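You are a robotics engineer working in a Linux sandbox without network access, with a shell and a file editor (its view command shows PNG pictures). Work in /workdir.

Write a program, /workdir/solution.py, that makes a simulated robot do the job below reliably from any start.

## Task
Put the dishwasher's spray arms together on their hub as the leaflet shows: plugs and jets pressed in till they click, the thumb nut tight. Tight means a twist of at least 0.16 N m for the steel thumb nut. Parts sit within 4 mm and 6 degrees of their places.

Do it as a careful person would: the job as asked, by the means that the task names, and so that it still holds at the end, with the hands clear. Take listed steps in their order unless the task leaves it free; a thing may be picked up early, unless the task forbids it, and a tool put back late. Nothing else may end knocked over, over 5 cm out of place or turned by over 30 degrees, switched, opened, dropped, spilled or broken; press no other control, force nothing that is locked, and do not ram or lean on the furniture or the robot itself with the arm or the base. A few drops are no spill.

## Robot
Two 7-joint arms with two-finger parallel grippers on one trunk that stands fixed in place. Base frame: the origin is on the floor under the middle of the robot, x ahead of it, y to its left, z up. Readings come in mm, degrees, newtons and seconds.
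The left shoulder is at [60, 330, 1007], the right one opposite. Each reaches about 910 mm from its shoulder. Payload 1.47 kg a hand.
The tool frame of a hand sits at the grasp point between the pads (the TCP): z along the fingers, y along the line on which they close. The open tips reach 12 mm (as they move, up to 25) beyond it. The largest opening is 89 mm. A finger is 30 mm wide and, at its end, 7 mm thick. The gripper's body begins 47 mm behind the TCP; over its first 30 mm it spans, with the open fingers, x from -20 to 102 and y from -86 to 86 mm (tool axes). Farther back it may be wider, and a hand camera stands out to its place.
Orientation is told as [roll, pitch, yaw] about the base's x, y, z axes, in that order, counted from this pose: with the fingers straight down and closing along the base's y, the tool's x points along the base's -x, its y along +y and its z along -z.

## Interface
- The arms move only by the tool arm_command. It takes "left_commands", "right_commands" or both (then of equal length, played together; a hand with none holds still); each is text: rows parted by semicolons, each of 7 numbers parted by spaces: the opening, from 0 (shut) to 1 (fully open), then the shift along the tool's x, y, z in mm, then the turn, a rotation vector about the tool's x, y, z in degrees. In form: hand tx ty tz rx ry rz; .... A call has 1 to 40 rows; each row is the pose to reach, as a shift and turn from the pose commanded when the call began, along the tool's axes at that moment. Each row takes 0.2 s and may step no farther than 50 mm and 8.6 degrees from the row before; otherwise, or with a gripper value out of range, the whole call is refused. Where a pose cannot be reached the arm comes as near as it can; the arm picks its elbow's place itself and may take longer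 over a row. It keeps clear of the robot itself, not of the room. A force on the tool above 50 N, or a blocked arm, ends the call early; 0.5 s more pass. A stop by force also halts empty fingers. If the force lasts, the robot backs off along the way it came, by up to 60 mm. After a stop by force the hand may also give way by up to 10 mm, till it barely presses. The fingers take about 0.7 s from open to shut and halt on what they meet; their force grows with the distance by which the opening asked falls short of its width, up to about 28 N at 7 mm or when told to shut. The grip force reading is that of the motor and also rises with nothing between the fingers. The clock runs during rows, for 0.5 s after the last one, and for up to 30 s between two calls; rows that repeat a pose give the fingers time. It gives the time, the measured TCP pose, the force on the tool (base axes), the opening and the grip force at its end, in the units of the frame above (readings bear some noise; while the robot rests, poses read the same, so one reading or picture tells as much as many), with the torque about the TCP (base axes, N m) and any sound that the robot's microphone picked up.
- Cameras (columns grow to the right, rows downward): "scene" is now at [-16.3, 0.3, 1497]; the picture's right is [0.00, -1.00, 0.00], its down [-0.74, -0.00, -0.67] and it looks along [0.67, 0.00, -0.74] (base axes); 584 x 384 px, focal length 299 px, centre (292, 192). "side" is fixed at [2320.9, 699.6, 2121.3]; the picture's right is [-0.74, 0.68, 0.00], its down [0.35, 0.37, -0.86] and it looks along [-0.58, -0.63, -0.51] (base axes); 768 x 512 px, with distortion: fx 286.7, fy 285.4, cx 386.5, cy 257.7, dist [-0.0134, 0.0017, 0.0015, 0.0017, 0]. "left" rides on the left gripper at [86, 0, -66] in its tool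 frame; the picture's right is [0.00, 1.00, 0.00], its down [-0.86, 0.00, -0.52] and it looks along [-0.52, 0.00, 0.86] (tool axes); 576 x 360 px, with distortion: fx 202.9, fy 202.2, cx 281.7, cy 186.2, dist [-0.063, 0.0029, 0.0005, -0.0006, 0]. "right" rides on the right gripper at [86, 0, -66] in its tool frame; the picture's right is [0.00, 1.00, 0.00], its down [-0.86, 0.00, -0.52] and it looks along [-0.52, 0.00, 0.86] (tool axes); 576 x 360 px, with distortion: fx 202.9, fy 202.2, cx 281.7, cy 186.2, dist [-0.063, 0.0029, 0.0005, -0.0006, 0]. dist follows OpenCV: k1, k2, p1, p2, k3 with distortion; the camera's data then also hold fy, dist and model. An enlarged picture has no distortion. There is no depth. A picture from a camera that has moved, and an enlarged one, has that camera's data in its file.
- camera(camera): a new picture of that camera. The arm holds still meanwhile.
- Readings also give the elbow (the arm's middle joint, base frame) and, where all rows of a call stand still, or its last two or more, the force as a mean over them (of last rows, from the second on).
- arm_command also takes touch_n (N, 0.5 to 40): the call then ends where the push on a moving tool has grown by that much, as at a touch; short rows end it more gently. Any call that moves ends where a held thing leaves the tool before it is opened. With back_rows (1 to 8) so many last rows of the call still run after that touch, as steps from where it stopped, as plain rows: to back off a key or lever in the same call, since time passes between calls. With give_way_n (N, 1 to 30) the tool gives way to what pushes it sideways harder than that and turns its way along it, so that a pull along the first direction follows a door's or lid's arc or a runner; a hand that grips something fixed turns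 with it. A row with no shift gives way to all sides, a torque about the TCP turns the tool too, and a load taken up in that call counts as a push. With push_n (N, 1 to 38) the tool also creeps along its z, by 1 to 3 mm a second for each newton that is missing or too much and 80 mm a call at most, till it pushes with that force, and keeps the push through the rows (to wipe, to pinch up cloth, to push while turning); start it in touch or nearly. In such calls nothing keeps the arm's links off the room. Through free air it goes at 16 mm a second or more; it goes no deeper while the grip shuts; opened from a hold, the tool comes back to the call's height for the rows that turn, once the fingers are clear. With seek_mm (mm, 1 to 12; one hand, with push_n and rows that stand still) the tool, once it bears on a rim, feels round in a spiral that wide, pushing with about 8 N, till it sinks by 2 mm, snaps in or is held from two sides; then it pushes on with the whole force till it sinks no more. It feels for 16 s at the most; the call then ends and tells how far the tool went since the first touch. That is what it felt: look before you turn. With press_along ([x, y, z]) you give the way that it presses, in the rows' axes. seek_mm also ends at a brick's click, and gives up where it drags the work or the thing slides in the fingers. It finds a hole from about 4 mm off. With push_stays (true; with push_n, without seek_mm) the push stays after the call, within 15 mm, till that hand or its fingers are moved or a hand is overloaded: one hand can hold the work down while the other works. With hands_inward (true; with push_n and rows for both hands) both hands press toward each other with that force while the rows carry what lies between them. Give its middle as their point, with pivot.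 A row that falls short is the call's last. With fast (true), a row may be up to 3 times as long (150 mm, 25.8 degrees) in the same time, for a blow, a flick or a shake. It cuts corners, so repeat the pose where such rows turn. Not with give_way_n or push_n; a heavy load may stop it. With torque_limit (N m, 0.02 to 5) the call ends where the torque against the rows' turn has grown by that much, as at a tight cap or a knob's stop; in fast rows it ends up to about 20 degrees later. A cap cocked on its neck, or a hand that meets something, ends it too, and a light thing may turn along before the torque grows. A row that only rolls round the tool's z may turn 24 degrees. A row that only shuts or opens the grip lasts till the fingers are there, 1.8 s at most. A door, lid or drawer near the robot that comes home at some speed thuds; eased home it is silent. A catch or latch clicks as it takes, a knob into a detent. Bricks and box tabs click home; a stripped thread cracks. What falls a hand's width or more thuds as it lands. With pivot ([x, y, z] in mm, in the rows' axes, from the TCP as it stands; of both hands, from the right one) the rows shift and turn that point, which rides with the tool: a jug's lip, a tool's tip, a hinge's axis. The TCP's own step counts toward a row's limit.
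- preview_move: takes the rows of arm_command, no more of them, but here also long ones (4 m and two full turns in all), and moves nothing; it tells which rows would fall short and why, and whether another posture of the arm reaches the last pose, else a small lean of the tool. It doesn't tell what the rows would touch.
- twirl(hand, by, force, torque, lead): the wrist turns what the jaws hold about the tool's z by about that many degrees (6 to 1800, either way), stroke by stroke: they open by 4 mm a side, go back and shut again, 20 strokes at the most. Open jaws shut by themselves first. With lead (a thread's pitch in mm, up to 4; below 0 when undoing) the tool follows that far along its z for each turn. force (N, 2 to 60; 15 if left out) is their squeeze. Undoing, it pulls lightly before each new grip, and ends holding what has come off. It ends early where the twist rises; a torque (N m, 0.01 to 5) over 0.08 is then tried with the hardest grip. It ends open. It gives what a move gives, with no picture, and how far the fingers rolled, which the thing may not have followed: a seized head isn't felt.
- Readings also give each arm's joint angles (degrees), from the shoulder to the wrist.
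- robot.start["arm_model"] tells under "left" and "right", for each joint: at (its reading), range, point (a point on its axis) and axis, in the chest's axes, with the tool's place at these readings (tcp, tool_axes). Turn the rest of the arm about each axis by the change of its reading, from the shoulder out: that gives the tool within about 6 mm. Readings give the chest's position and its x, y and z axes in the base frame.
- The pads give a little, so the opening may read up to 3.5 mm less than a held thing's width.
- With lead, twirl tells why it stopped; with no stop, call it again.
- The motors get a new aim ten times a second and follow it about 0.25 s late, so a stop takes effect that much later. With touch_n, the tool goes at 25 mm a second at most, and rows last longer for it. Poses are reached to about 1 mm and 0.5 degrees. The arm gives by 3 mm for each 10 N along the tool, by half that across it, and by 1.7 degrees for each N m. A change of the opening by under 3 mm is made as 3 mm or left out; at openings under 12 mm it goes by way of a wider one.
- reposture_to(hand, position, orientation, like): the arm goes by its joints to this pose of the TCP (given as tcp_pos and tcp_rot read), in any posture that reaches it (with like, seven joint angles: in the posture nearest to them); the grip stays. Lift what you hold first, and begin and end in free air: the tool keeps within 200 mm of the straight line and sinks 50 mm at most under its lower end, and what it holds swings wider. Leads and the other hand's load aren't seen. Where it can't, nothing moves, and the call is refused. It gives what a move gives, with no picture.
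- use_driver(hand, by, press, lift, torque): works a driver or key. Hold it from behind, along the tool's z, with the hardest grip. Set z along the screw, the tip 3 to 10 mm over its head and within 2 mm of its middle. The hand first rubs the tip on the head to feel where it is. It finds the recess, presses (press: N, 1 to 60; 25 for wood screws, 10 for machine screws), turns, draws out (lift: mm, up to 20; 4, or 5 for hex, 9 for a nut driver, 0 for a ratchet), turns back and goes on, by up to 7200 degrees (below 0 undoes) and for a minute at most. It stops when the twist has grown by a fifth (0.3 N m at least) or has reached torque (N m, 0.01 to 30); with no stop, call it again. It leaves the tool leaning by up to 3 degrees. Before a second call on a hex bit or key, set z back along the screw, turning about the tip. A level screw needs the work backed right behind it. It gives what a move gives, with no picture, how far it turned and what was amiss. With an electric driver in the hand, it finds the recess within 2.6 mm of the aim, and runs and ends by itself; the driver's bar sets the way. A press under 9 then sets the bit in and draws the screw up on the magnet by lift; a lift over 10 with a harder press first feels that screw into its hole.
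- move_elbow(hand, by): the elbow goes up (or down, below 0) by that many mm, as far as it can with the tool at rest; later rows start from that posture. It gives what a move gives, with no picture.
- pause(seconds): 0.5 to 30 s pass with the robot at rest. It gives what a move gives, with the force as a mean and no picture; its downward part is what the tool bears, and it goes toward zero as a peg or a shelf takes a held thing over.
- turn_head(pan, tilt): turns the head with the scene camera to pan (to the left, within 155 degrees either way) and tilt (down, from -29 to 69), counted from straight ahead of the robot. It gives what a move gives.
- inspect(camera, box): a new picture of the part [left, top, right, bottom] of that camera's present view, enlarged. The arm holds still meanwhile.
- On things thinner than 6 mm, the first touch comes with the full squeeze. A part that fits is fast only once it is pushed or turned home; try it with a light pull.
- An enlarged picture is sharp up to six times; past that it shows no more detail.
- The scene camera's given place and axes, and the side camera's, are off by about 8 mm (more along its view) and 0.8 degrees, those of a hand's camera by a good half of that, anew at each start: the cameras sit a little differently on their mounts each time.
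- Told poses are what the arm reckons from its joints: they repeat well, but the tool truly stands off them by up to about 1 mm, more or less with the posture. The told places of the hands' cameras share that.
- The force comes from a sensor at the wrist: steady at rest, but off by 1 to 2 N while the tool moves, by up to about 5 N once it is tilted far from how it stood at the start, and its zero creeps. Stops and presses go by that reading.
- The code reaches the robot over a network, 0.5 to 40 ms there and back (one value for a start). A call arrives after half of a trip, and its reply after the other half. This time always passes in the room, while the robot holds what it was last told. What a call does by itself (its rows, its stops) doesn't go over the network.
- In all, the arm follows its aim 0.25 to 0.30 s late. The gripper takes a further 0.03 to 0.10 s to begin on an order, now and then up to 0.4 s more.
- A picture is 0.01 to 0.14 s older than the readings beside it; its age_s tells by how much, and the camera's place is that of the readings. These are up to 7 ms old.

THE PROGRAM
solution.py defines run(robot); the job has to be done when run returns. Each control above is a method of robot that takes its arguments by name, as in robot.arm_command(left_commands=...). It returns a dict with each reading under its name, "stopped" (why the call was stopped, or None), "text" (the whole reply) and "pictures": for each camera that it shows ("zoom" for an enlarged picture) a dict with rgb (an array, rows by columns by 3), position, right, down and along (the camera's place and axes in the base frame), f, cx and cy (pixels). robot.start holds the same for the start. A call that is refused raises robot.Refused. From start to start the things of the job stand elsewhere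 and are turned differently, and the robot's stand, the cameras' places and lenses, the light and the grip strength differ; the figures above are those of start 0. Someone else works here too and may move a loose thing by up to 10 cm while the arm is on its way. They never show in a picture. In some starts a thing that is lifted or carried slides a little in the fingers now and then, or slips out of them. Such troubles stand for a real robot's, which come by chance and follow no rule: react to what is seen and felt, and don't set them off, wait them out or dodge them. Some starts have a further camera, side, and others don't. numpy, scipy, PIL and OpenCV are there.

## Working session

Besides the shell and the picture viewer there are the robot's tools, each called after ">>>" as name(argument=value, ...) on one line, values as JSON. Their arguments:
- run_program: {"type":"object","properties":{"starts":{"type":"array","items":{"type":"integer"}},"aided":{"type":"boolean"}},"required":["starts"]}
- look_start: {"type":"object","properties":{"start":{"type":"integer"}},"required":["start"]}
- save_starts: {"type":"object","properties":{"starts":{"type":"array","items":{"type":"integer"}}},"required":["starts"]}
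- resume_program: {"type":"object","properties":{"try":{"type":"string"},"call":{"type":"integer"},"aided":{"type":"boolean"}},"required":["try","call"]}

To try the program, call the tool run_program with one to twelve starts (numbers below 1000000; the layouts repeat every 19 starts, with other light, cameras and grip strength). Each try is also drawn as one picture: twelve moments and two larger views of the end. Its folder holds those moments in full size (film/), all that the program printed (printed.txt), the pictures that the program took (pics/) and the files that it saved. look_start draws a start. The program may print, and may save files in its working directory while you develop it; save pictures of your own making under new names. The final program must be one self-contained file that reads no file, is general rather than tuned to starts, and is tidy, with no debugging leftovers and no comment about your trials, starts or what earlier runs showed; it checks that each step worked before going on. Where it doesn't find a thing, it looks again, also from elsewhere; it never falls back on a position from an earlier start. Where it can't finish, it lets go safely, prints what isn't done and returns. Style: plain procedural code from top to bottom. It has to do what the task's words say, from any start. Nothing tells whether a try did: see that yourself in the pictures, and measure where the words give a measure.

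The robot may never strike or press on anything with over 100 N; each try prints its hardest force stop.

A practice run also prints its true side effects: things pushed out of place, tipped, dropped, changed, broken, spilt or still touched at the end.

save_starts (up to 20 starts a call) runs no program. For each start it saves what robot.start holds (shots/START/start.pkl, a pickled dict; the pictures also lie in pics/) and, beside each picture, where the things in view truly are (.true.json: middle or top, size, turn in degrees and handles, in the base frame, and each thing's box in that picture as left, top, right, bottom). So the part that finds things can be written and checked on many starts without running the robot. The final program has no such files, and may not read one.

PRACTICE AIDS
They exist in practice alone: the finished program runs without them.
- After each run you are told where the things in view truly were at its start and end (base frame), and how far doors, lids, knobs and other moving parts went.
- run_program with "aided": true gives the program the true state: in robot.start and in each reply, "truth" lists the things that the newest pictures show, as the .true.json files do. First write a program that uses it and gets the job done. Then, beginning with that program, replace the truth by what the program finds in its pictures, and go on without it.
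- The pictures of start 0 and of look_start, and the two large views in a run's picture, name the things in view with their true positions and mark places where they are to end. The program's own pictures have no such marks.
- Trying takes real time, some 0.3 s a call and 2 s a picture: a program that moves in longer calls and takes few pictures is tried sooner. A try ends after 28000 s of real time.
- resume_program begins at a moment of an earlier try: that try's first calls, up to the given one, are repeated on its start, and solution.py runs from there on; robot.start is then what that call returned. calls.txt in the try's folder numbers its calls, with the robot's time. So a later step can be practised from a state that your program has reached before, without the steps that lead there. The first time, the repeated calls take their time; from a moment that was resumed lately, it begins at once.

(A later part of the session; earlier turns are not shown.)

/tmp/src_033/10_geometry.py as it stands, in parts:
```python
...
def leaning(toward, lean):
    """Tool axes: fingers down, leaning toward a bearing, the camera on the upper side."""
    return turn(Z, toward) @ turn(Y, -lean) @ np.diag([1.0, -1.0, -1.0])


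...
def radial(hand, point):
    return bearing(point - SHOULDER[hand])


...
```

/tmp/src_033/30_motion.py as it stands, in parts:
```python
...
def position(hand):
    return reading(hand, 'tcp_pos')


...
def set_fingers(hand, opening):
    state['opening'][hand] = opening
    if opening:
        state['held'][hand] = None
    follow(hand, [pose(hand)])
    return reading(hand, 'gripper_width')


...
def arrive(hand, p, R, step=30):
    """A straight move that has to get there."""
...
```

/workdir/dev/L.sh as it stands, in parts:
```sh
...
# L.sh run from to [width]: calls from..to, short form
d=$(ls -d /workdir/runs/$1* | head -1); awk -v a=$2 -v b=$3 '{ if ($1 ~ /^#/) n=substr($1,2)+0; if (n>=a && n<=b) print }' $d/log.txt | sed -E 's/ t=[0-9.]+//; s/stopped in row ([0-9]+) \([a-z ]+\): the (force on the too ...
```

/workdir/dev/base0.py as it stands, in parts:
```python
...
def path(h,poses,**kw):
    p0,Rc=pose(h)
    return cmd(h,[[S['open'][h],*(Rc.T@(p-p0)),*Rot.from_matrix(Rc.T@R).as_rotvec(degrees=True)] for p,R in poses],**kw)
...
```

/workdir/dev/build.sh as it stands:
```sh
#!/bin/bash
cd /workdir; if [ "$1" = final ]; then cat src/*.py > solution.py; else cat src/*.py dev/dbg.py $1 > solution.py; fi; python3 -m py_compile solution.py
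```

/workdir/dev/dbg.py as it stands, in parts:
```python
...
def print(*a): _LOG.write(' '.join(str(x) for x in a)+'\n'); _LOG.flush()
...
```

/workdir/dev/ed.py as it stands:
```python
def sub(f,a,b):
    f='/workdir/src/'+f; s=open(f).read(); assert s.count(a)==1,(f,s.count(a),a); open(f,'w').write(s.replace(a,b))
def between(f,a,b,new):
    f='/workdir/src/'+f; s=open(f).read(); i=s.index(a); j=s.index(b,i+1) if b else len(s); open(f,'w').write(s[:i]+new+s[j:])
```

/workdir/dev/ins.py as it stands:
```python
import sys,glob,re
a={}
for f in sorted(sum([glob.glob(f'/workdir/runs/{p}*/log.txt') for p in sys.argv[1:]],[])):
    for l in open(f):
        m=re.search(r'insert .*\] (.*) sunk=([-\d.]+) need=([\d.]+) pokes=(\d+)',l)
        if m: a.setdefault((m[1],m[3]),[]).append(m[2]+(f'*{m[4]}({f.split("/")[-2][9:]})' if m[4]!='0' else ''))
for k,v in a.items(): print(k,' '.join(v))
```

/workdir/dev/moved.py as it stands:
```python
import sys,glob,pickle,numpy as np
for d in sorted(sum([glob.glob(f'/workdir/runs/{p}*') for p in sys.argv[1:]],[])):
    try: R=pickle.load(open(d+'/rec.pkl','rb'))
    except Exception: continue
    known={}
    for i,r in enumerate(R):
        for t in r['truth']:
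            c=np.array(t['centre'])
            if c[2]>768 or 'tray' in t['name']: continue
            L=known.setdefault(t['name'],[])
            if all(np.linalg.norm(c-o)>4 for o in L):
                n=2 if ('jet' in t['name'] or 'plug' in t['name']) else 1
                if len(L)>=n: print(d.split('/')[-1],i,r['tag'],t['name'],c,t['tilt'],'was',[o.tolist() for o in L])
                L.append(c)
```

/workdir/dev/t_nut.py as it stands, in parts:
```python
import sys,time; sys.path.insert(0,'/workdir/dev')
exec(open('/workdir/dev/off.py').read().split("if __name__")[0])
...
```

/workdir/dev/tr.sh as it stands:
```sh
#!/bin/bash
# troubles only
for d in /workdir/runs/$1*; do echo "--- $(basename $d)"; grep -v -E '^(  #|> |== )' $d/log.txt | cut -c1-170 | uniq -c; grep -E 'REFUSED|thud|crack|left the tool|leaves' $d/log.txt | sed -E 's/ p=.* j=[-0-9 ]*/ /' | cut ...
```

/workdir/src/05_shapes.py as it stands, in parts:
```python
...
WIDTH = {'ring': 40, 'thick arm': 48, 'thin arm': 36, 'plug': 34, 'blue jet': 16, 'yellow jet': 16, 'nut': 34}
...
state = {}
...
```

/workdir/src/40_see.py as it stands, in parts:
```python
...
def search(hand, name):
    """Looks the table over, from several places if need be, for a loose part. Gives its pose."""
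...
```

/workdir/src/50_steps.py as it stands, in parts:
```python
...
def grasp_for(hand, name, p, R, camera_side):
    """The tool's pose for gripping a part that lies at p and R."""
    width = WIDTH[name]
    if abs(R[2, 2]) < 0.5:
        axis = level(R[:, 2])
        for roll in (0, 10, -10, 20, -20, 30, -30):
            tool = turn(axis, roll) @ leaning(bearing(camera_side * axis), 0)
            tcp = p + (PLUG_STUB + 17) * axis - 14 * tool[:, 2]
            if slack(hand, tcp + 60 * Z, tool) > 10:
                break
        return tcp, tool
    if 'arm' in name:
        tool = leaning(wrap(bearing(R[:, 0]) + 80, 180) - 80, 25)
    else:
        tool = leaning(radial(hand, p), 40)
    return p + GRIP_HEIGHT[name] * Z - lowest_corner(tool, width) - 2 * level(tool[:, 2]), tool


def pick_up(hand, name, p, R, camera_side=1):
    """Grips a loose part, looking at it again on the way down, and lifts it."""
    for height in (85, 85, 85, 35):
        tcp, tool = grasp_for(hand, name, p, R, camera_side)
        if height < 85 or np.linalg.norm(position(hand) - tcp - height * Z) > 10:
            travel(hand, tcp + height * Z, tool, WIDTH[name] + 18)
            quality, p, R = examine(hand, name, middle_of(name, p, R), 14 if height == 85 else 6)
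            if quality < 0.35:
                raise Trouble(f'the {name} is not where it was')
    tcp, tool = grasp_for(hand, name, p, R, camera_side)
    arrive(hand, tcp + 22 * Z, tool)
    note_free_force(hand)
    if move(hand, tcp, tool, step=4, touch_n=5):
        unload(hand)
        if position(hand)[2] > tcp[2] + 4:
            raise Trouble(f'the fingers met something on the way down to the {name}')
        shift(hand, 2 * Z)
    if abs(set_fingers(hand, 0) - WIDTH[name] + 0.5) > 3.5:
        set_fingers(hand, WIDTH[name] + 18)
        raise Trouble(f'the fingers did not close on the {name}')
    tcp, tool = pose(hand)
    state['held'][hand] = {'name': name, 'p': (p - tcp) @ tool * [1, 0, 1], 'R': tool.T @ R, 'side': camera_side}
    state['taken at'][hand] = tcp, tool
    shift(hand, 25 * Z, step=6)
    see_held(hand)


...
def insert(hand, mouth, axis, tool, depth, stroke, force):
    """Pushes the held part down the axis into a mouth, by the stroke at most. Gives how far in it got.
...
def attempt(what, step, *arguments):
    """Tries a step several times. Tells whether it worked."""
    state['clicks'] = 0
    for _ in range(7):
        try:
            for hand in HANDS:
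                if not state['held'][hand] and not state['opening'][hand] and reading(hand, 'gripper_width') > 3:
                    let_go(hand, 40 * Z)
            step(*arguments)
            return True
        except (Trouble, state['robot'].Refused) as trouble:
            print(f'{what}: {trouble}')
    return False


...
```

```bash
cd /workdir && cat > dev/slides.py <<'EOF'
import sys,glob,re,numpy as np
for f in sorted(sum([glob.glob(f'/workdir/runs/{p}*/log.txt') for p in sys.argv[1:]],[])):
    last={}; n=0
    for l in open(f):
        m=re.match(r'  #(\d+)',l)
        if m: n=m[1]
        if 'left the tool' in l: print(f.split('/')[-2],n,'SLIP',l.split()[2])
        m=re.search(r'examine (\w+)',l)
        if m: last.pop(m[1],None)
        m=re.search(r'see_held (\w+) q=\[([\d.]+)\] (.*) mid=\[(.*)\] pitch=([-\d.]+)',l)
        if m:
            v=np.array(m[4].split()+[m[5]],float); o=last.get(m[1])
            if o is not None and (np.linalg.norm((v-o)[[0,2]])>2 or abs(v-o)[3]>2.5): print(f.split('/')[-2],n,m[3],o,v,m[2])
            last[m[1]]=v
EOF
python3 dev/slides.py 011 016 017 022 027 028 029 033 034; grep -n -B3 -A4 'left the tool\|force on the tool exceeded\|50 N' runs/029_start5/log.txt | sed -E 's/ T=[^w]* w=/ w=/; s/ j=[-0-9 ]*/ /' | cut -c1-260 | head -20
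```

```text
027_start2 136 thick arm [-13.9   0.3  22.1  25.8] [-14.5  -0.3  25.2  26. ] 0.56
027_start4 131 thick arm [-13.7   0.7  22.7  25.3] [-14.5   0.5  24.9  26.1] 0.57
027_start4 258 thin arm [-14.    0.5  23.8  25.8] [-15.6   0.4  28.   26.6] 0.59
027_start4 270 thin arm [-15.6   0.4  28.   26.6] [-19.1   0.6  31.6  26.3] 0.73
028_start2 90 ring [-11.5  -0.2  21.9  40.1] [-12.5  -0.2  23.8  39.8] 0.74
029_start5 98 ring [-11.    0.7  21.5  39.8] [-12.9   0.9  22.4  39.6] 0.59
029_start5 162 thick arm [-14.6   1.1  23.1  25.5] [-15.3   0.7  25.9  25.8] 0.51
029_start5 174 thick arm [-15.3   0.7  25.9  25.8] [-16.6   0.4  27.8  25.1] 0.7
029_start5 317 thin arm [-13.7   0.9  23.   25.3] [-16.    0.5  25.9  25.3] 0.68
029_start7 140 thick arm [-14.   -0.   22.9  24.5] [-14.8   0.3  24.8  24.7] 0.68
033_start102 254 plug [ 14.   -1.1  12.8 -91. ] [ 16.1  -1.2  15.4 -90. ] 0.48
033_start103 133 SLIP l
033_start108 134 thick arm [-13.4  -0.3  23.   24.9] [-14.3  -0.1  25.   26.2] 0.57
033_start111 282 thin arm [-13.8  -0.1  22.4  25.2] [-15.3   0.1  24.9  25.1] 0.76
034_start102 139 thick arm [-13.8  -0.1  22.5  25. ] [-14.9  -0.1  24.4  25.1] 0.66
034_start102 485 nut [-11.3   0.3  21.6  40.1] [-11.5  -0.   23.8  40. ] 0.69
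034_start106 98 ring [-11.5  -0.6  22.4  40.3] [-12.6  -0.1  24.1  40. ] 0.74
034_start113 141 thick arm [-13.8   0.1  22.6  26.1] [-14.4  -0.2  25.5  25.5] 0.62
034_start113 282 thin arm [-12.8   0.   21.8  25.5] [-13.9  -0.2  23.9  25.3] 0.67
034_start119 274 thin arm [-13.8   0.3  23.4  25.8] [-15.6   0.5  26.4  25.5] 0.69
105-  #129 t=145.4 l p=605.2 207.9 810.7 r=0.1 25.1 88.4 F=0.3 -0.5 0.2 w=66.4 
106-  #130 t=147.4 l p=606 207.7 788.3 r=0.1 25.1 87.8 F=0.3 -0.3 0.3 w=66.4 
107-  #131 t=148.9 l p=606.2 207.8 788.5 r=0 25 87.8 F=-0.1 0 0.6 w=48.1 
108:  #132 t=150.4 l p=607.7 207.3 808.6 r=-0.1 25 87.8 F=0.6 -0.5 0.2 w=49.7 stopped in row 6 (left hand): the force on the tool passed its limit at 50 N (the readings are from after the stop); the commanded pose is now the measured one
109-> 47 see_held left q=[0.37] thick arm mid=[-11.3   0.8  25.2] pitch=25.5 err=[ 1.  -4.1 18. ] tyaw=-93.0 tilt=0
110-  #134 t=152.5 l p=606.7 207.3 928.8 r=0.1 25 87.9 F=0.4 -0.3 -0.3 w=0.0 
111-the thick arm: the thick arm slipped out of the fingers
112-  #135 t=154.0 l p=587.7 203.5 969.4 r=-1.9 29.1 132.9 F=0.3 -0.6 0.2 w=0.0 reposture_to 
```

```bash
cd /workdir && cat > /tmp/e.py <<'EOF'
import sys; sys.path.insert(0,'/workdir/dev')
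from ed import *
sub('50_steps.py',"""    else:
        tool = leaning(radial(hand, p), 40)
    return p + GRIP""","""    else:
        tool = leaning(radial(hand, p) + (0, 40, -40, 75, -75)[state['bumps'] % 5], 40)
    return p + GRIP""")
sub('50_steps.py',"""    tcp, tool = grasp_for(hand, name, p, R, camera_side)
    arrive(hand, tcp + 22 * Z, tool)
""","""    tcp, tool = grasp_for(hand, name, p, R, camera_side)
    state['opening'][hand] = WIDTH[name] + 10
    arrive(hand, tcp + 22 * Z, tool)
""")
sub('50_steps.py',"""        if position(hand)[2] > tcp[2] + 4:
            raise""","""        if position(hand)[2] > tcp[2] + 4:
            state['bumps'] += 1  # a round part is then tried from another side
            raise""")
sub('50_steps.py',"""        set_fingers(hand, WIDTH[name] + 18)
        raise""","""        set_fingers(hand, WIDTH[name] + 10)
        raise""")
sub('50_steps.py',"    state['clicks'] = 0\n","    state['clicks'] = state['bumps'] = 0\n")
EOF
python3 /tmp/e.py; dev/build.sh; python3 dev/lint.py
```

```text
unused top: {'run'}
long: [] lines 1387
```

>>> run_program(starts=[201,202,203,204,205,206,207,208,209,210,211,212], aided=true)

```text
start 201: the program ran to its end; ended at 879 s after 647 calls; force stops 0; side effects: none; picture: runs/035_start201/film.png
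truly, at the start (base frame, mm): spray arm hub middle [773.0, 129.0, 805.0], turned -94.0 degrees; bearing ring middle [577.0, -181.0, 750.0], turned -10.0 degrees; thick wash arm middle [605.0, 157.0, 763.0], turned -90.0 degrees; thin rinse arm middle [535.0, 158.0, 762.0], turned -90.0 degrees; end plug middle [638.0, -194.0, 761.0], turned -11.0 degrees; end plug middle [626.0, -262.0, 761.0], turned 170.0 degrees; blue rinse jet middle [700.0, -205.0, 758.0], turned -10.0 degrees; blue rinse jet middle [741.0, -284.0, 758.0], turned -10.0 degrees; yellow rinse jet middle [687.0, -274.0, 758.0], turned -10.0 degrees; yellow rinse jet middle [754.0, -215.0, 758.0], turned -10.0 degrees; steel thumb nut middle [564.0, -254.0, 753.0], turned -10.0 degrees; spray arm tray middle [571.0, 158.0, 747.0], turned -90.0 degrees
truly, at the end (base frame, mm): spray arm hub middle [753.0, 87.0, 805.0], turned -99.0 degrees; bearing ring middle [753.0, 88.0, 781.0], turned -1.0 degrees; thick wash arm middle [753.0, 87.0, 806.0], turned -90.0 degrees; thin rinse arm middle [753.0, 87.0, 843.0], turned -90.0 degrees; end plug middle [753.0, 296.0, 806.0], turned -180.0 degrees; end plug middle [754.0, -121.0, 806.0], turned 0.0 degrees; blue rinse jet middle [754.0, 257.0, 859.0], turned -5.0 degrees; blue rinse jet middle [753.0, -83.0, 859.0], turned -25.0 degrees; yellow rinse jet middle [753.0, 167.0, 859.0], turned -12.0 degrees; yellow rinse jet middle [753.0, 7.0, 859.0], turned -25.0 degrees; steel thumb nut middle [753.0, 87.0, 871.0], turned -30.0 degrees; jet tray middle [664.0, -234.0, 747.0], turned -100.0 degrees; spray arm tray middle [571.0, 158.0, 747.0], turned -90.0 degrees

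start 202: the program ran to its end; ended at 840 s after 622 calls; force stops 0; side effects: none; picture: runs/035_start202/film.png
truly, at the start (base frame, mm): spray arm hub middle [771.0, 193.0, 805.0], turned -99.0 degrees; bearing ring middle [567.0, -200.0, 750.0], turned 16.0 degrees; thick wash arm middle [602.0, 224.0, 763.0], turned -93.0 degrees; thin rinse arm middle [532.0, 228.0, 762.0], turned -93.0 degrees; end plug middle [627.0, -186.0, 761.0], turned 16.0 degrees; end plug middle [646.0, -252.0, 761.0], turned -164.0 degrees; blue rinse jet middle [688.0, -168.0, 758.0], turned 16.0 degrees; blue rinse jet middle [760.0, -221.0, 758.0], turned 16.0 degrees; yellow rinse jet middle [707.0, -236.0, 758.0], turned 16.0 degrees; yellow rinse jet middle [741.0, -153.0, 758.0], turned 16.0 degrees; steel thumb nut middle [587.0, -272.0, 753.0], turned 16.0 degrees; spray arm tray middle [568.0, 226.0, 747.0], turned -93.0 degrees; jet tray middle [668.0, -210.0, 747.0], turned -74.0 degrees
truly, at the end (base frame, mm): spray arm hub middle [741.0, 90.0, 805.0], turned -102.0 degrees; bearing ring middle [741.0, 90.0, 781.0], turned 28.0 degrees; thick wash arm middle [741.0, 90.0, 806.0], turned -92.0 degrees; thin rinse arm middle [741.0, 91.0, 843.0], turned -92.0 degrees; end plug middle [748.0, 299.0, 806.0], turned 178.0 degrees; end plug middle [735.0, -119.0, 806.0], turned -2.0 degrees; blue rinse jet middle [734.0, -79.0, 859.0], turned -14.0 degrees; blue rinse jet middle [747.0, 261.0, 859.0], turned 20.0 degrees; yellow rinse jet middle [744.0, 171.0, 859.0], turned 13.0 degrees; yellow rinse jet middle [738.0, 11.0, 859.0], turned -5.0 degrees; steel thumb nut middle [741.0, 90.0, 871.0], turned 5.0 degrees; spray arm tray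 middle [568.0, 226.0, 747.0], turned -93.0 degrees; jet tray middle [668.0, -210.0, 747.0], turned -74.0 degrees

start 203: the program ran to its end; ended at 868 s after 637 calls; force stops 0; side effects: none; picture: runs/035_start203/film.png
truly, at the start (base frame, mm): spray arm hub middle [765.0, 189.0, 805.0], turned -93.0 degrees; bearing ring middle [597.0, -190.0, 750.0], turned -6.0 degrees; thick wash arm middle [599.0, 200.0, 763.0], turned -88.0 degrees; thin rinse arm middle [529.0, 197.0, 762.0], turned -88.0 degrees; end plug middle [658.0, -199.0, 761.0], turned -6.0 degrees; end plug middle [651.0, -267.0, 761.0], turned 174.0 degrees; blue rinse jet middle [721.0, -205.0, 758.0], turned -6.0 degrees; blue rinse jet middle [768.0, -280.0, 758.0], turned -6.0 degrees; yellow rinse jet middle [714.0, -274.0, 758.0], turned -6.0 degrees; yellow rinse jet middle [776.0, -211.0, 758.0], turned -6.0 degrees; steel thumb nut middle [589.0, -263.0, 753.0], turned -6.0 degrees; spray arm tray middle [565.0, 198.0, 747.0], turned -88.0 degrees
truly, at the end (base frame, mm): spray arm hub middle [735.0, 90.0, 805.0], turned -89.0 degrees; bearing ring middle [735.0, 90.0, 781.0], turned 12.0 degrees; thick wash arm middle [736.0, 90.0, 806.0], turned -87.0 degrees; thin rinse arm middle [736.0, 90.0, 843.0], turned -87.0 degrees; end plug middle [724.0, 299.0, 806.0], turned -177.0 degrees; end plug middle [748.0, -118.0, 806.0], turned 3.0 degrees; blue rinse jet middle [728.0, 260.0, 859.0], turned 2.0 degrees; blue rinse jet middle [743.0, -80.0, 859.0], turned -20.0 degrees; yellow rinse jet middle [732.0, 170.0, 859.0], turned 0.0 degrees; yellow rinse jet middle [739.0, 10.0, 859.0], turned -16.0 degrees; steel thumb nut middle [735.0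, 90.0, 871.0], turned -25.0 degrees; spray arm tray middle [565.0, 198.0, 747.0], turned -88.0 degrees; jet tray middle [687.0, -236.0, 747.0], turned -96.0 degrees

start 204: the program ran to its end; ended at 859 s after 620 calls; force stops 0; side effects: none; picture: runs/035_start204/film.png
truly, at the start (base frame, mm): spray arm hub middle [755.0, 61.0, 805.0], turned -92.0 degrees; bearing ring middle [541.0, -209.0, 750.0], turned 6.0 degrees; thick wash arm middle [595.0, 142.0, 763.0], turned -91.0 degrees; thin rinse arm middle [525.0, 144.0, 762.0], turned -91.0 degrees; end plug middle [603.0, -205.0, 761.0], turned 6.0 degrees; end plug middle [610.0, -274.0, 761.0], turned -174.0 degrees; blue rinse jet middle [666.0, -199.0, 758.0], turned 6.0 degrees; blue rinse jet middle [728.0, -263.0, 758.0], turned 6.0 degrees; yellow rinse jet middle [673.0, -268.0, 758.0], turned 6.0 degrees; yellow rinse jet middle [721.0, -193.0, 758.0], turned 6.0 degrees; steel thumb nut middle [549.0, -283.0, 753.0], turned 6.0 degrees; spray arm tray middle [561.0, 143.0, 747.0], turned -91.0 degrees; jet tray middle [640.0, -236.0, 747.0], turned -84.0 degrees
truly, at the end (base frame, mm): spray arm hub middle [755.0, 61.0, 805.0], turned -92.0 degrees; bearing ring middle [755.0, 60.0, 781.0], turned 14.0 degrees; thick wash arm middle [756.0, 60.0, 806.0], turned -90.0 degrees; thin rinse arm middle [756.0, 60.0, 843.0], turned -91.0 degrees; end plug middle [756.0, 269.0, 806.0], turned 180.0 degrees; end plug middle [755.0, -148.0, 806.0], turned 0.0 degrees; blue rinse jet middle [758.0, 230.0, 859.0], turned 6.0 degrees; blue rinse jet middle [754.0, -110.0, 859.0], turned -12.0 degrees; yellow rinse jet middle [755.0, -20.0, 859.0], turned -1.0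 degrees; yellow rinse jet middle [757.0, 140.0, 859.0], turned 2.0 degrees; steel thumb nut middle [755.0, 61.0, 871.0], turned -12.0 degrees; jet tray middle [640.0, -236.0, 747.0], turned -84.0 degrees; spray arm tray middle [561.0, 143.0, 747.0], turned -91.0 degrees

start 205: the program ran to its end; ended at 837 s after 611 calls; force stops 0; side effects: none; picture: runs/035_start205/film.png
truly, at the start (base frame, mm): spray arm hub middle [764.0, 112.0, 805.0], turned -95.0 degrees; bearing ring middle [596.0, -144.0, 750.0], turned 1.0 degrees; thick wash arm middle [602.0, 234.0, 763.0], turned -87.0 degrees; thin rinse arm middle [532.0, 231.0, 762.0], turned -87.0 degrees; end plug middle [658.0, -146.0, 761.0], turned 0.0 degrees; end plug middle [659.0, -215.0, 761.0], turned -179.0 degrees; blue rinse jet middle [721.0, -145.0, 758.0], turned 1.0 degrees; blue rinse jet middle [777.0, -214.0, 758.0], turned 1.0 degrees; yellow rinse jet middle [722.0, -215.0, 758.0], turned 1.0 degrees; yellow rinse jet middle [776.0, -144.0, 758.0], turned 1.0 degrees; steel thumb nut middle [597.0, -218.0, 753.0], turned 1.0 degrees; spray arm tray middle [568.0, 233.0, 747.0], turned -87.0 degrees; jet tray middle [692.0, -180.0, 747.0], turned -89.0 degrees
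truly, at the end (base frame, mm): spray arm hub middle [745.0, 86.0, 805.0], turned -94.0 degrees; bearing ring middle [745.0, 86.0, 781.0], turned 13.0 degrees; thick wash arm middle [746.0, 86.0, 806.0], turned -87.0 degrees; thin rinse arm middle [746.0, 86.0, 843.0], turned -85.0 degrees; end plug middle [735.0, 294.0, 806.0], turned -177.0 degrees; end plug middle [757.0, -122.0, 806.0], turned 3.0 degrees; blue rinse jet middle [732.0, 256.0, 859.0], turned 4.0 degrees; blue rinse jet middle [759.0, -83.0, 859.0], turned -18.0 degrees; yellow rinse jet middle [739.0, 166.0, 859.0], turned -2.0 degrees; yellow rinse jet middle [752.0, 6.0, 859.0], turned -17.0 degrees; steel thumb nut middle [745.0, 86.0, 871.0], turned -22.0 degrees; spray arm tray middle [568.0, 233.0, 747.0], turned -87.0 degrees; jet tray middle [692.0, -180.0, 747.0], turned -89.0 degrees

start 206: the program ran to its end; ended at 842 s after 628 calls; force stops 0; side effects: none; picture: runs/035_start206/film.png
truly, at the start (base frame, mm): spray arm hub middle [765.0, 197.0, 805.0], turned -94.0 degrees; bearing ring middle [580.0, -202.0, 750.0], turned 0.0 degrees; thick wash arm middle [606.0, 161.0, 763.0], turned -90.0 degrees; thin rinse arm middle [536.0, 161.0, 762.0], turned -90.0 degrees; end plug middle [642.0, -204.0, 761.0], turned 0.0 degrees; end plug middle [642.0, -273.0, 761.0], turned -179.0 degrees; blue rinse jet middle [705.0, -203.0, 758.0], turned 0.0 degrees; blue rinse jet middle [760.0, -273.0, 758.0], turned 0.0 degrees; yellow rinse jet middle [705.0, -273.0, 758.0], turned 0.0 degrees; yellow rinse jet middle [760.0, -203.0, 758.0], turned 0.0 degrees; steel thumb nut middle [580.0, -276.0, 753.0], turned 0.0 degrees; spray arm tray middle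 [572.0, 161.0, 747.0], turned -90.0 degrees; jet tray middle [675.0, -238.0, 747.0], turned -90.0 degrees
truly, at the end (base frame, mm): spray arm hub middle [732.0, 91.0, 805.0], turned -89.0 degrees; bearing ring middle [732.0, 90.0, 781.0], turned 13.0 degrees; thick wash arm middle [732.0, 91.0, 806.0], turned -90.0 degrees; thin rinse arm middle [732.0, 91.0, 843.0], turned -89.0 degrees; end plug middle [733.0, 299.0, 806.0], turned 180.0 degrees; end plug middle [731.0, -118.0, 806.0], turned 0.0 degrees; blue rinse jet middle [729.0, 261.0, 859.0], turned 1.0 degrees; blue rinse jet middle [735.0, -79.0, 859.0], turned -19.0 degrees; yellow rinse jet middle [731.0, 171.0, 859.0], turned 1.0 degrees; yellow rinse jet middle [733.0, 11.0, 859.0], turned -17.0 degrees; steel thumb nut middle [732.0, 91.0, 871.0], turned -22.0 degrees; jet tray middle [675.0, -238.0, 747.0], turned -90.0 degrees; spray arm tray middle [572.0, 161.0, 747.0], turned -90.0 degrees

start 207: the program ran to its end; ended at 850 s after 606 calls; force stops 0; side effects: none; picture: runs/035_start207/film.png
truly, at the start (base frame, mm): spray arm hub middle [763.0, 179.0, 805.0], turned -94.0 degrees; bearing ring middle [551.0, -183.0, 750.0], turned 1.0 degrees; thick wash arm middle [601.0, 184.0, 763.0], turned -93.0 degrees; thin rinse arm middle [531.0, 187.0, 762.0], turned -93.0 degrees; end plug middle [613.0, -184.0, 761.0], turned 1.0 degrees; end plug middle [613.0, -253.0, 761.0], turned -179.0 degrees; blue rinse jet middle [676.0, -183.0, 758.0], turned 1.0 degrees; blue rinse jet middle [731.0, -253.0, 758.0], turned 1.0 degrees; yellow rinse jet middle [676.0, -253.0, 758.0], turned 1.0 degrees; yellow rinse jet middle [731.0, -183.0, 758.0],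 turned 1.0 degrees; steel thumb nut middle [551.0, -257.0, 753.0], turned 1.0 degrees; spray arm tray middle [567.0, 185.0, 747.0], turned -93.0 degrees
truly, at the end (base frame, mm): spray arm hub middle [732.0, 89.0, 805.0], turned -89.0 degrees; bearing ring middle [732.0, 89.0, 781.0], turned 15.0 degrees; thick wash arm middle [733.0, 89.0, 806.0], turned -92.0 degrees; thin rinse arm middle [732.0, 89.0, 843.0], turned -90.0 degrees; end plug middle [738.0, 297.0, 806.0], turned 178.0 degrees; end plug middle [727.0, -120.0, 806.0], turned -2.0 degrees; blue rinse jet middle [734.0, 259.0, 859.0], turned 0.0 degrees; blue rinse jet middle [731.0, -81.0, 859.0], turned -22.0 degrees; yellow rinse jet middle [733.0, 169.0, 859.0], turned 1.0 degrees; yellow rinse jet middle [731.0, 9.0, 859.0], turned -19.0 degrees; steel thumb nut middle [732.0, 89.0, 871.0], turned -18.0 degrees; spray arm tray middle [567.0, 185.0, 747.0], turned -93.0 degrees; jet tray middle [646.0, -219.0, 747.0], turned -89.0 degrees

start 208: the program ran to its end; ended at 866 s after 617 calls; force stops 0; side effects: none; picture: runs/035_start208/film.png
truly, at the start (base frame, mm): spray arm hub middle [768.0, 185.0, 805.0], turned -98.0 degrees; bearing ring middle [604.0, -180.0, 750.0], turned -2.0 degrees; thick wash arm middle [600.0, 190.0, 763.0], turned -93.0 degrees; thin rinse arm middle [530.0, 193.0, 762.0], turned -93.0 degrees; end plug middle [666.0, -185.0, 761.0], turned -2.0 degrees; end plug middle [663.0, -254.0, 761.0], turned 178.0 degrees; blue rinse jet middle [729.0, -188.0, 758.0], turned -2.0 degrees; blue rinse jet middle [781.0, -260.0, 758.0], turned -2.0 degrees; yellow rinse jet middle [726.0, -258.0, 758.0], turned -2.0 degrees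; steel thumb nut middle [601.0, -254.0, 753.0], turned -2.0 degrees; spray arm tray middle [566.0, 191.0, 747.0], turned -93.0 degrees
truly, at the end (base frame, mm): spray arm hub middle [732.0, 83.0, 805.0], turned -97.0 degrees; bearing ring middle [732.0, 83.0, 781.0], turned 12.0 degrees; thick wash arm middle [733.0, 83.0, 806.0], turned -92.0 degrees; thin rinse arm middle [733.0, 83.0, 843.0], turned -92.0 degrees; end plug middle [739.0, 292.0, 806.0], turned 178.0 degrees; end plug middle [726.0, -126.0, 806.0], turned -2.0 degrees; blue rinse jet middle [727.0, -87.0, 859.0], turned -32.0 degrees; blue rinse jet middle [738.0, 253.0, 859.0], turned -3.0 degrees; yellow rinse jet middle [735.0, 163.0, 859.0], turned -6.0 degrees; yellow rinse jet middle [730.0, 3.0, 859.0], turned -24.0 degrees; steel thumb nut middle [732.0, 83.0, 871.0], turned -22.0 degrees; spray arm tray middle [566.0, 191.0, 747.0], turned -93.0 degrees; jet tray middle [698.0, -221.0, 747.0], turned -92.0 degrees

start 209: the program ran to its end; ended at 827 s after 634 calls; force stops 0; side effects: none; picture: runs/035_start209/film.png
truly, at the start (base frame, mm): spray arm hub middle [777.0, 122.0, 805.0], turned -91.0 degrees; bearing ring middle [600.0, -178.0, 750.0], turned -1.0 degrees; thick wash arm middle [592.0, 141.0, 763.0], turned -91.0 degrees; thin rinse arm middle [522.0, 143.0, 762.0], turned -91.0 degrees; end plug middle [662.0, -181.0, 761.0], turned -1.0 degrees; end plug middle [661.0, -250.0, 761.0], turned 179.0 degrees; blue rinse jet middle [725.0, -182.0, 758.0], turned -1.0 degrees; blue rinse jet middle [779.0, -254.0, 758.0], turned -1.0 degrees; yellow rinse jet middle [724.0, -252.0, 758.0], turned -1.0 degrees; yellow rinse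 jet middle [780.0, -184.0, 758.0], turned -1.0 degrees; steel thumb nut middle [599.0, -252.0, 753.0], turned -1.0 degrees; spray arm tray middle [558.0, 142.0, 747.0], turned -91.0 degrees; jet tray middle [695.0, -217.0, 747.0], turned -91.0 degrees
truly, at the end (base frame, mm): spray arm hub middle [737.0, 87.0, 805.0], turned -93.0 degrees; bearing ring middle [736.0, 87.0, 781.0], turned 12.0 degrees; thick wash arm middle [738.0, 87.0, 806.0], turned -91.0 degrees; thin rinse arm middle [738.0, 87.0, 843.0], turned -91.0 degrees; end plug middle [740.0, 295.0, 806.0], turned 179.0 degrees; end plug middle [735.0, -122.0, 806.0], turned -1.0 degrees; blue rinse jet middle [740.0, 257.0, 859.0], turned -2.0 degrees; blue rinse jet middle [735.0, -83.0, 859.0], turned -23.0 degrees; yellow rinse jet middle [739.0, 167.0, 859.0], turned -4.0 degrees; yellow rinse jet middle [736.0, 7.0, 859.0], turned -22.0 degrees; steel thumb nut middle [737.0, 87.0, 871.0], turned -24.0 degrees; spray arm tray middle [558.0, 142.0, 747.0], turned -91.0 degrees; jet tray middle [695.0, -217.0, 747.0], turned -91.0 degrees

start 210: the program ran to its end; ended at 828 s after 613 calls; force stops 0; side effects: none; picture: runs/035_start210/film.png
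truly, at the start (base frame, mm): spray arm hub middle [763.0, 133.0, 805.0], turned -91.0 degrees; bearing ring middle [539.0, -188.0, 750.0], turned -6.0 degrees; thick wash arm middle [615.0, 192.0, 763.0], turned -91.0 degrees; thin rinse arm middle [545.0, 193.0, 762.0], turned -91.0 degrees; end plug middle [600.0, -197.0, 761.0], turned -6.0 degrees; end plug middle [593.0, -265.0, 761.0], turned 174.0 degrees; blue rinse jet middle [663.0, -203.0, 758.0], turned -6.0 degrees; blue rinse jet middle [710.0, -278.0, 758.0], turned -6.0 degrees; yellow rinse jet middle [655.0, -273.0, 758.0], turned -6.0 degrees; yellow rinse jet middle [717.0, -209.0, 758.0], turned -6.0 degrees; steel thumb nut middle [531.0, -261.0, 753.0], turned -6.0 degrees; spray arm tray middle [581.0, 192.0, 747.0], turned -91.0 degrees; jet tray middle [629.0, -235.0, 747.0], turned -96.0 degrees
truly, at the end (base frame, mm): spray arm hub middle [748.0, 90.0, 805.0], turned -92.0 degrees; bearing ring middle [748.0, 90.0, 781.0], turned 7.0 degrees; thick wash arm middle [748.0, 90.0, 806.0], turned -90.0 degrees; thin rinse arm middle [748.0, 89.0, 843.0], turned -91.0 degrees; end plug middle [750.0, 298.0, 806.0], turned 180.0 degrees; end plug middle [747.0, -119.0, 806.0], turned 0.0 degrees; blue rinse jet middle [750.0, 259.0, 859.0], turned -5.0 degrees; blue rinse jet middle [746.0, -81.0, 859.0], turned -25.0 degrees; yellow rinse jet middle [749.0, 169.0, 859.0], turned -7.0 degrees; yellow rinse jet middle [747.0, 9.0, 859.0], turned -22.0 degrees; steel thumb nut middle [748.0, 90.0, 871.0], turned -25.0 degrees; jet tray middle [629.0, -235.0, 747.0], turned -96.0 degrees; spray arm tray middle [581.0, 192.0, 747.0], turned -91.0 degrees

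start 211: the program ran to its end; ended at 852 s after 652 calls; force stops 0; side effects: none; picture: runs/035_start211/film.png
truly, at the start (base frame, mm): spray arm hub middle [770.0, 124.0, 805.0], turned -95.0 degrees; bearing ring middle [549.0, -192.0, 750.0], turned 15.0 degrees; thick wash arm middle [606.0, 225.0, 763.0], turned -92.0 degrees; thin rinse arm middle [536.0, 228.0, 762.0], turned -92.0 degrees; end plug middle [609.0, -178.0, 761.0], turned 15.0 degrees; end plug middle [627.0, -245.0, 761.0], turned -165.0 degrees; blue rinse jet middle [670.0, -161.0, 758.0], turned 15.0 degrees; blue rinse jet middle [741.0, -214.0, 758.0], turned 15.0 degrees; yellow rinse jet middle [688.0, -228.0, 758.0], turned 15.0 degrees; yellow rinse jet middle [723.0, -147.0, 758.0], turned 15.0 degrees; steel thumb nut middle [568.0, -263.0, 753.0], turned 15.0 degrees; jet tray middle [650.0, -203.0, 747.0], turned -75.0 degrees; spray arm tray middle [572.0, 227.0, 747.0], turned -92.0 degrees
truly, at the end (base frame, mm): spray arm hub middle [742.0, 86.0, 805.0], turned -94.0 degrees; bearing ring middle [743.0, 85.0, 781.0], turned 27.0 degrees; thick wash arm middle [743.0, 85.0, 806.0], turned -92.0 degrees; thin rinse arm middle [743.0, 85.0, 843.0], turned -90.0 degrees; end plug middle [750.0, 294.0, 806.0], turned 178.0 degrees; end plug middle [736.0, -123.0, 806.0], turned -2.0 degrees; blue rinse jet middle [744.0, 255.0, 859.0], turned 13.0 degrees; blue rinse jet middle [742.0, -85.0, 859.0], turned -6.0 degrees; yellow rinse jet middle [743.0, 165.0, 859.0], turned 11.0 degrees; yellow rinse jet middle [743.0, 5.0, 859.0], turned -8.0 degrees; steel thumb nut middle [742.0, 86.0, 871.0], turned 5.0 degrees; spray arm tray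 middle [572.0, 227.0, 747.0], turned -92.0 degrees; jet tray middle [650.0, -202.0, 747.0], turned -75.0 degrees

start 212: the program ran to its end; ended at 911 s after 665 calls; force stops 0; side effects: none; picture: runs/035_start212/film.png
truly, at the start (base frame, mm): spray arm hub middle [761.0, 236.0, 805.0], turned -90.0 degrees; bearing ring middle [601.0, -70.0, 750.0], turned -7.0 degrees; thick wash arm middle [606.0, 275.0, 763.0], turned -88.0 degrees; thin rinse arm middle [536.0, 273.0, 762.0], turned -88.0 degrees; end plug middle [662.0, -79.0, 761.0], turned -7.0 degrees; end plug middle [654.0, -148.0, 761.0], turned 173.0 degrees; blue rinse jet middle [725.0, -86.0, 758.0], turned -7.0 degrees; blue rinse jet middle [771.0, -162.0, 758.0], turned -7.0 degrees; yellow rinse jet middle [717.0, -156.0, 758.0], turned -7.0 degrees; yellow rinse jet middle [779.0, -93.0, 758.0], turned -7.0 degrees; steel thumb nut middle [592.0, -143.0, 753.0], turned -7.0 degrees; spray arm tray middle [572.0, 274.0, 747.0], turned -88.0 degrees; jet tray middle [691.0, -118.0, 747.0], turned -97.0 degrees
truly, at the end (base frame, mm): spray arm hub middle [747.0, 87.0, 805.0], turned -92.0 degrees; bearing ring middle [748.0, 87.0, 781.0], turned -8.0 degrees; thick wash arm middle [748.0, 87.0, 806.0], turned -87.0 degrees; thin rinse arm middle [748.0, 87.0, 843.0], turned -88.0 degrees; end plug middle [738.0, 295.0, 806.0], turned -177.0 degrees; end plug middle [758.0, -122.0, 806.0], turned 3.0 degrees; blue rinse jet middle [753.0, -83.0, 859.0], turned -39.0 degrees; blue rinse jet middle [743.0, 256.0, 859.0], turned -4.0 degrees; yellow rinse jet middle [745.0, 166.0, 859.0], turned -14.0 degrees; yellow rinse jet middle [750.0, 7.0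, 859.0], turned -30.0 degrees; steel thumb nut middle [747.0, 87.0, 871.0], turned -37.0 degrees; spray arm tray middle [572.0, 274.0, 747.0], turned -88.0 degrees; jet tray middle [691.0, -117.0, 747.0], turned -97.0 degrees
```

```bash
cd /workdir && dev/tr.sh 035 | grep -v reposture_to; python3 dev/ins.py 035; python3 dev/moved.py 035; python3 dev/slides.py 035
```

```text
--- 035_start201
      1 the bearing ring: the hub is not where it was
      1 !! moved spray arm hub [773.0, 129.0, 805.0] [783.0, 55.0, 805.0] -93.0
      1 !! moved spray arm hub [783.0, 55.0, 805.0] [752.0, 87.0, 805.0] -99.0
== end # 647 cpu 22
--- 035_start202
      1 !! moved spray arm hub [771.0, 193.0, 805.0] [741.0, 90.0, 805.0] -102.0
== end # 622 cpu 19
--- 035_start203
      1 !! moved spray arm hub [765.0, 189.0, 805.0] [735.0, 90.0, 805.0] -89.0
      1 the thumb nut: the nut slipped out of the fingers
  #467 t=545.2 r stopped in row 6 (right hand): the held thing left the tool; the commanded pose is now the measured one
== end # 637 cpu 20
--- 035_start204
== end # 620 cpu 20
--- 035_start205
      1 !! moved spray arm hub [764.0, 112.0, 805.0] [745.0, 86.0, 805.0] -94.0
== end # 611 cpu 19
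--- 035_start206
      1 !! moved spray arm hub [765.0, 197.0, 805.0] [732.0, 91.0, 805.0] -89.0
== end # 628 cpu 19
--- 035_start207
      1 !! moved spray arm hub [763.0, 179.0, 805.0] [732.0, 89.0, 805.0] -89.0
== end # 606 cpu 19
--- 035_start208
      1 !! moved spray arm hub [768.0, 185.0, 805.0] [732.0, 83.0, 805.0] -97.0
== end # 617 cpu 20
--- 035_start209
      1 !! moved spray arm hub [777.0, 122.0, 805.0] [737.0, 87.0, 805.0] -93.0
== end # 634 cpu 20
--- 035_start210
      1 !! moved spray arm hub [763.0, 133.0, 805.0] [747.0, 90.0, 805.0] -92.0
== end # 613 cpu 20
--- 035_start211
      1 !! moved spray arm hub [770.0, 124.0, 805.0] [742.0, 86.0, 805.0] -94.0
== end # 652 cpu 21
--- 035_start212
      1 the bearing ring: the hub is not where it was
      1 !! moved spray arm hub [761.0, 236.0, 805.0] [774.0, 152.0, 805.0] -90.0
      1 !! moved spray arm hub [774.0, 152.0, 805.0] [747.0, 87.0, 805.0] -92.0
== end # 665 cpu 21
('ring', '24.0') 84.4 83.7 83.8 84.2 84.0 84.1 84.4 83.6 84.8 84.3 84.3 84.2
('thick arm', '24.0') 81.8 81.4 48.4 82.3 78.4 81.6 81.5 82.2 81.9 81.7 82.2 82.1
('plug', '6.5') 10.8 10.5 10.6 10.6 10.6 9.0 9.9 11.3 10.4 10.6 9.3 11.6 9.5 11.4 11.3 10.7 11.4 9.8 10.6 10.5 11.0 9.5 9.5 10.8
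('thin arm', '24.0') 43.9 43.0 42.4 44.0 43.5 43.0 43.4 43.6 43.6 43.6 43.9 43.5
('blue jet', '10.1') 15.4 14.9 15.3 15.0 13.0 12.9 14.4 14.9 13.4 14.3 13.5 13.9 11.8 12.6 13.2 14.7 12.9 13.4 12.8 14.0 13.0 13.6 13.1 14.0
('yellow jet', '6.3') 11.1 10.9 11.2 10.5 8.7 9.5*2(203) 10.7 10.5 10.1 9.9 10.2 10.2 8.3 8.2 11.2 11.5 9.2 8.9 10.0 9.4 9.1 9.0 9.8 10.0
035_start201 110 ring [-12.4  -0.8  22.1  39.6] [-13.2  -0.7  24.   39.4] 0.73
035_start203 467 SLIP r
035_start205 142 thick arm [-13.9   0.4  22.3  24.5] [-14.8   0.1  24.7  25.8] 0.55
035_start205 283 thin arm [-13.5   0.2  23.2  25. ] [-15.9  -0.1  26.5  25.2] 0.68
```

```bash
cd /workdir && n=$(grep -n 'insert left.*thick' runs/035_start203/log.txt | cut -d: -f1); sed -n "$((n-12)),$((n+8))p" runs/035_start203/log.txt | sed -E 's/ t=[0-9.]+//; s/ j=[-0-9 ]*/ /' | cut -c1-250; n=$(grep -n 'insert left.*thin' runs/034_start114/log.txt | cut -d: -f1); sed -n "$((n-9)),$((n+4))p" runs/034_start114/log.txt | sed -E 's/ t=[0-9.]+//; s/ j=[-0-9 ]*/ /' | cut -c1-250
```

```text
  #127 l p=598.1 196.3 930 r=0.1 25 92.3 F=-0.6 -0.4 -4 T=0.02 -0.07 0.02 w=48.0 
  #128 l p=671.9 107.8 942.1 r=0 25.7 122.2 F=-0.8 0 -3.8 T=-0.03 -0.11 0.04 w=48.0 reposture_to 
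  #129 l p=672.3 107.5 943.3 r=0.1 25.7 121.7 F=-0.5 -0.2 -3.6 T=0 -0.09 0.04 w=48.0 
> 49 see_hub left q=[0.64, 0.67] True [734.8  90.9 739.9] err=[-0.2  0.9 -0.6] tyaw=-89.0 tilt=0
  #132 l p=736.7 89.1 939.4 r=-0.2 25.8 121.9 F=-0.8 -0.1 -3.7 T=0 -0.11 0.05 w=48.0 
  #133 l p=737 89.1 927.9 r=0 25.7 122 F=-0.6 0.1 -3.5 T=-0.01 -0.09 0.04 w=48.0 
> 50 see_held left q=[0.7] thick arm mid=[-13.2   0.3  22.1] pitch=25.5 err=[ 0.5 -1.1  0.3] tyaw=-58.0 tilt=1
  #135 l p=736.5 88.1 923.3 r=0 25.7 122 F=-1 0.2 -3.8 T=-0.04 -0.13 0.06 w=48.0 
  #136 l p=736.7 89.3 919.9 r=0.1 25.2 122 F=-0.7 -0.2 -3.6 T=0.03 -0.11 0.05 w=48.0 
  #137 l p=736.4 88.6 917.1 r=0 25.8 122 F=-0.7 0 -3.7 T=-0.01 -0.1 0.05 w=48.0 
  #138 l p=735.9 87.8 865.5 r=0.1 25.9 122 F=2.8 -2.9 -5.1 T=-0.08 -0.24 0.06 w=48.0 stopped in row 25 (left hand): the force on the tool changed by as much as was asked; the commanded pose now lies on the row's line, as far along as the tool got
  #139 l p=737.2 87.8 865.2 r=0.1 25.6 122 F=-3 -1.1 -4.5 T=0.01 -0.11 0.07 w=48.0 
> 50 insert left 24 82 7 q=[0.7] thick arm sunk=48.4 need=24.0 pokes=0
  #140 l p=736 87 867.2 r=0 25.7 122 F=-0.6 -0.1 -3.5 T=0.03 -0.12 0.06 w=48.0 stopped in row 4 (left hand): the force on the tool changed by as much as was asked; the commanded pose now lies on the row's line, as far along as the tool got
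  #141 l p=736.1 87 867.4 r=0 25.7 122 F=-0.8 -0.1 0 T=0.02 -0.11 0.06 w=63.5 
  #142 l p=727.2 100.8 933 r=0 25.7 122 F=-0.8 -0.2 0 T=0.03 -0.12 0.05 w=63.5 
  #143 l p=645.1 122.2 965.4 r=0 41.9 160.4 F=-1.1 0.5 0.1 T=-0.05 -0.1 0.01 w=63.5 reposture_to 
  #144 l p=645.4 122.9 965.5 r=-0.1 41.9 160.3 F=-1.2 0.5 0 T=-0.04 -0.12 0.01 w=63.5 
> 52 see_hub left q=[0.55, 0.53] True [734.2  89.8 739.8] err=[-0.8 -0.2 -0.7] tyaw=-89.0 tilt=0
> 53 see_arms left q=[0.58] {'ring': -58.1, 'thick arm': -58.2} true [-58.0, -88.0]
== the plugs # 148 cpu 7
  #275 l p=730.1 65.1 926.2 r=0.4 25.1 120.9 F=-0.3 -0.1 -1.7 T=0 -0.01 0.02 w=35.5 
> 85 see_held left q=[0.37] thin arm mid=[-11.7  -0.6  23.3] pitch=24.8 err=[ 2.1 -2.1  7.2] tyaw=-66.0 tilt=1
  #277 l p=729.8 64.2 922.2 r=-0.3 24.8 120.5 F=-0.3 0.5 -1.9 T=-0.1 -0.02 0 w=35.5 
  #278 l p=730 65.7 919.9 r=0.4 25 120.9 F=0.1 0 -1.5 T=0 0.04 0 w=35.5 
  #279 l p=728.9 65.4 915.5 r=-0.2 24.7 120.6 F=0 -0.1 -2 T=-0.02 0.01 0 w=35.5 
  #280 l p=729.8 65.5 913.8 r=-0.2 24.8 120.6 F=-0.6 0.2 -0.1 T=-0.02 -0.04 0.03 w=35.5 stopped in row 6 (left hand): the force on the tool changed by as much as was asked; the commanded pose now lies on the row's line, as far along as the tool got
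  #281 l p=730.9 65.6 918.9 r=-0.2 24.7 120.6 F=-0.5 -0.4 -1.6 T=0.04 -0.04 0.04 w=35.5 
  #282 l p=730.8 65.1 916.4 r=-0.2 24.8 120.6 F=-0.2 -0.2 -1.6 T=0.02 0 0.02 w=35.5 
  #283 l p=731.4 63.3 876.5 r=0 25.1 120.6 F=-0.1 -0.2 0.7 T=0.03 0.01 0.02 w=35.5 stopped in row 25 (left hand): the force on the tool changed by as much as was asked; the commanded pose now lies on the row's line, as far along as the tool got
> 85 insert left 24 44 7 q=[0.37] thin arm sunk=36.9 need=24.0 pokes=1
  #284 l p=730.9 63.2 876.5 r=0 25.1 120.6 F=0.8 -0.5 -1.5 T=0.03 0 0.01 w=35.5 stopped in row 3 (left hand): the force on the tool changed by as much as was asked; the commanded pose now lies on the row's line, as far along as the tool got
  #285 l p=730.9 63.2 876.6 r=0 25.1 120.6 F=-0.1 -0.2 0 T=0.01 0.01 0.02 w=51.2 
  #286 l p=722.5 77.5 943.1 r=0 25.2 120.6 F=-0.5 -0.5 -0.2 T=0.03 -0.06 0.04 w=51.2 
  #287 l p=640.4 101.1 965.1 r=0.3 41.9 158.6 F=-0.3 -0.1 -0.3 T=-0.02 -0.03 0.03 w=51.2 reposture_to 
```

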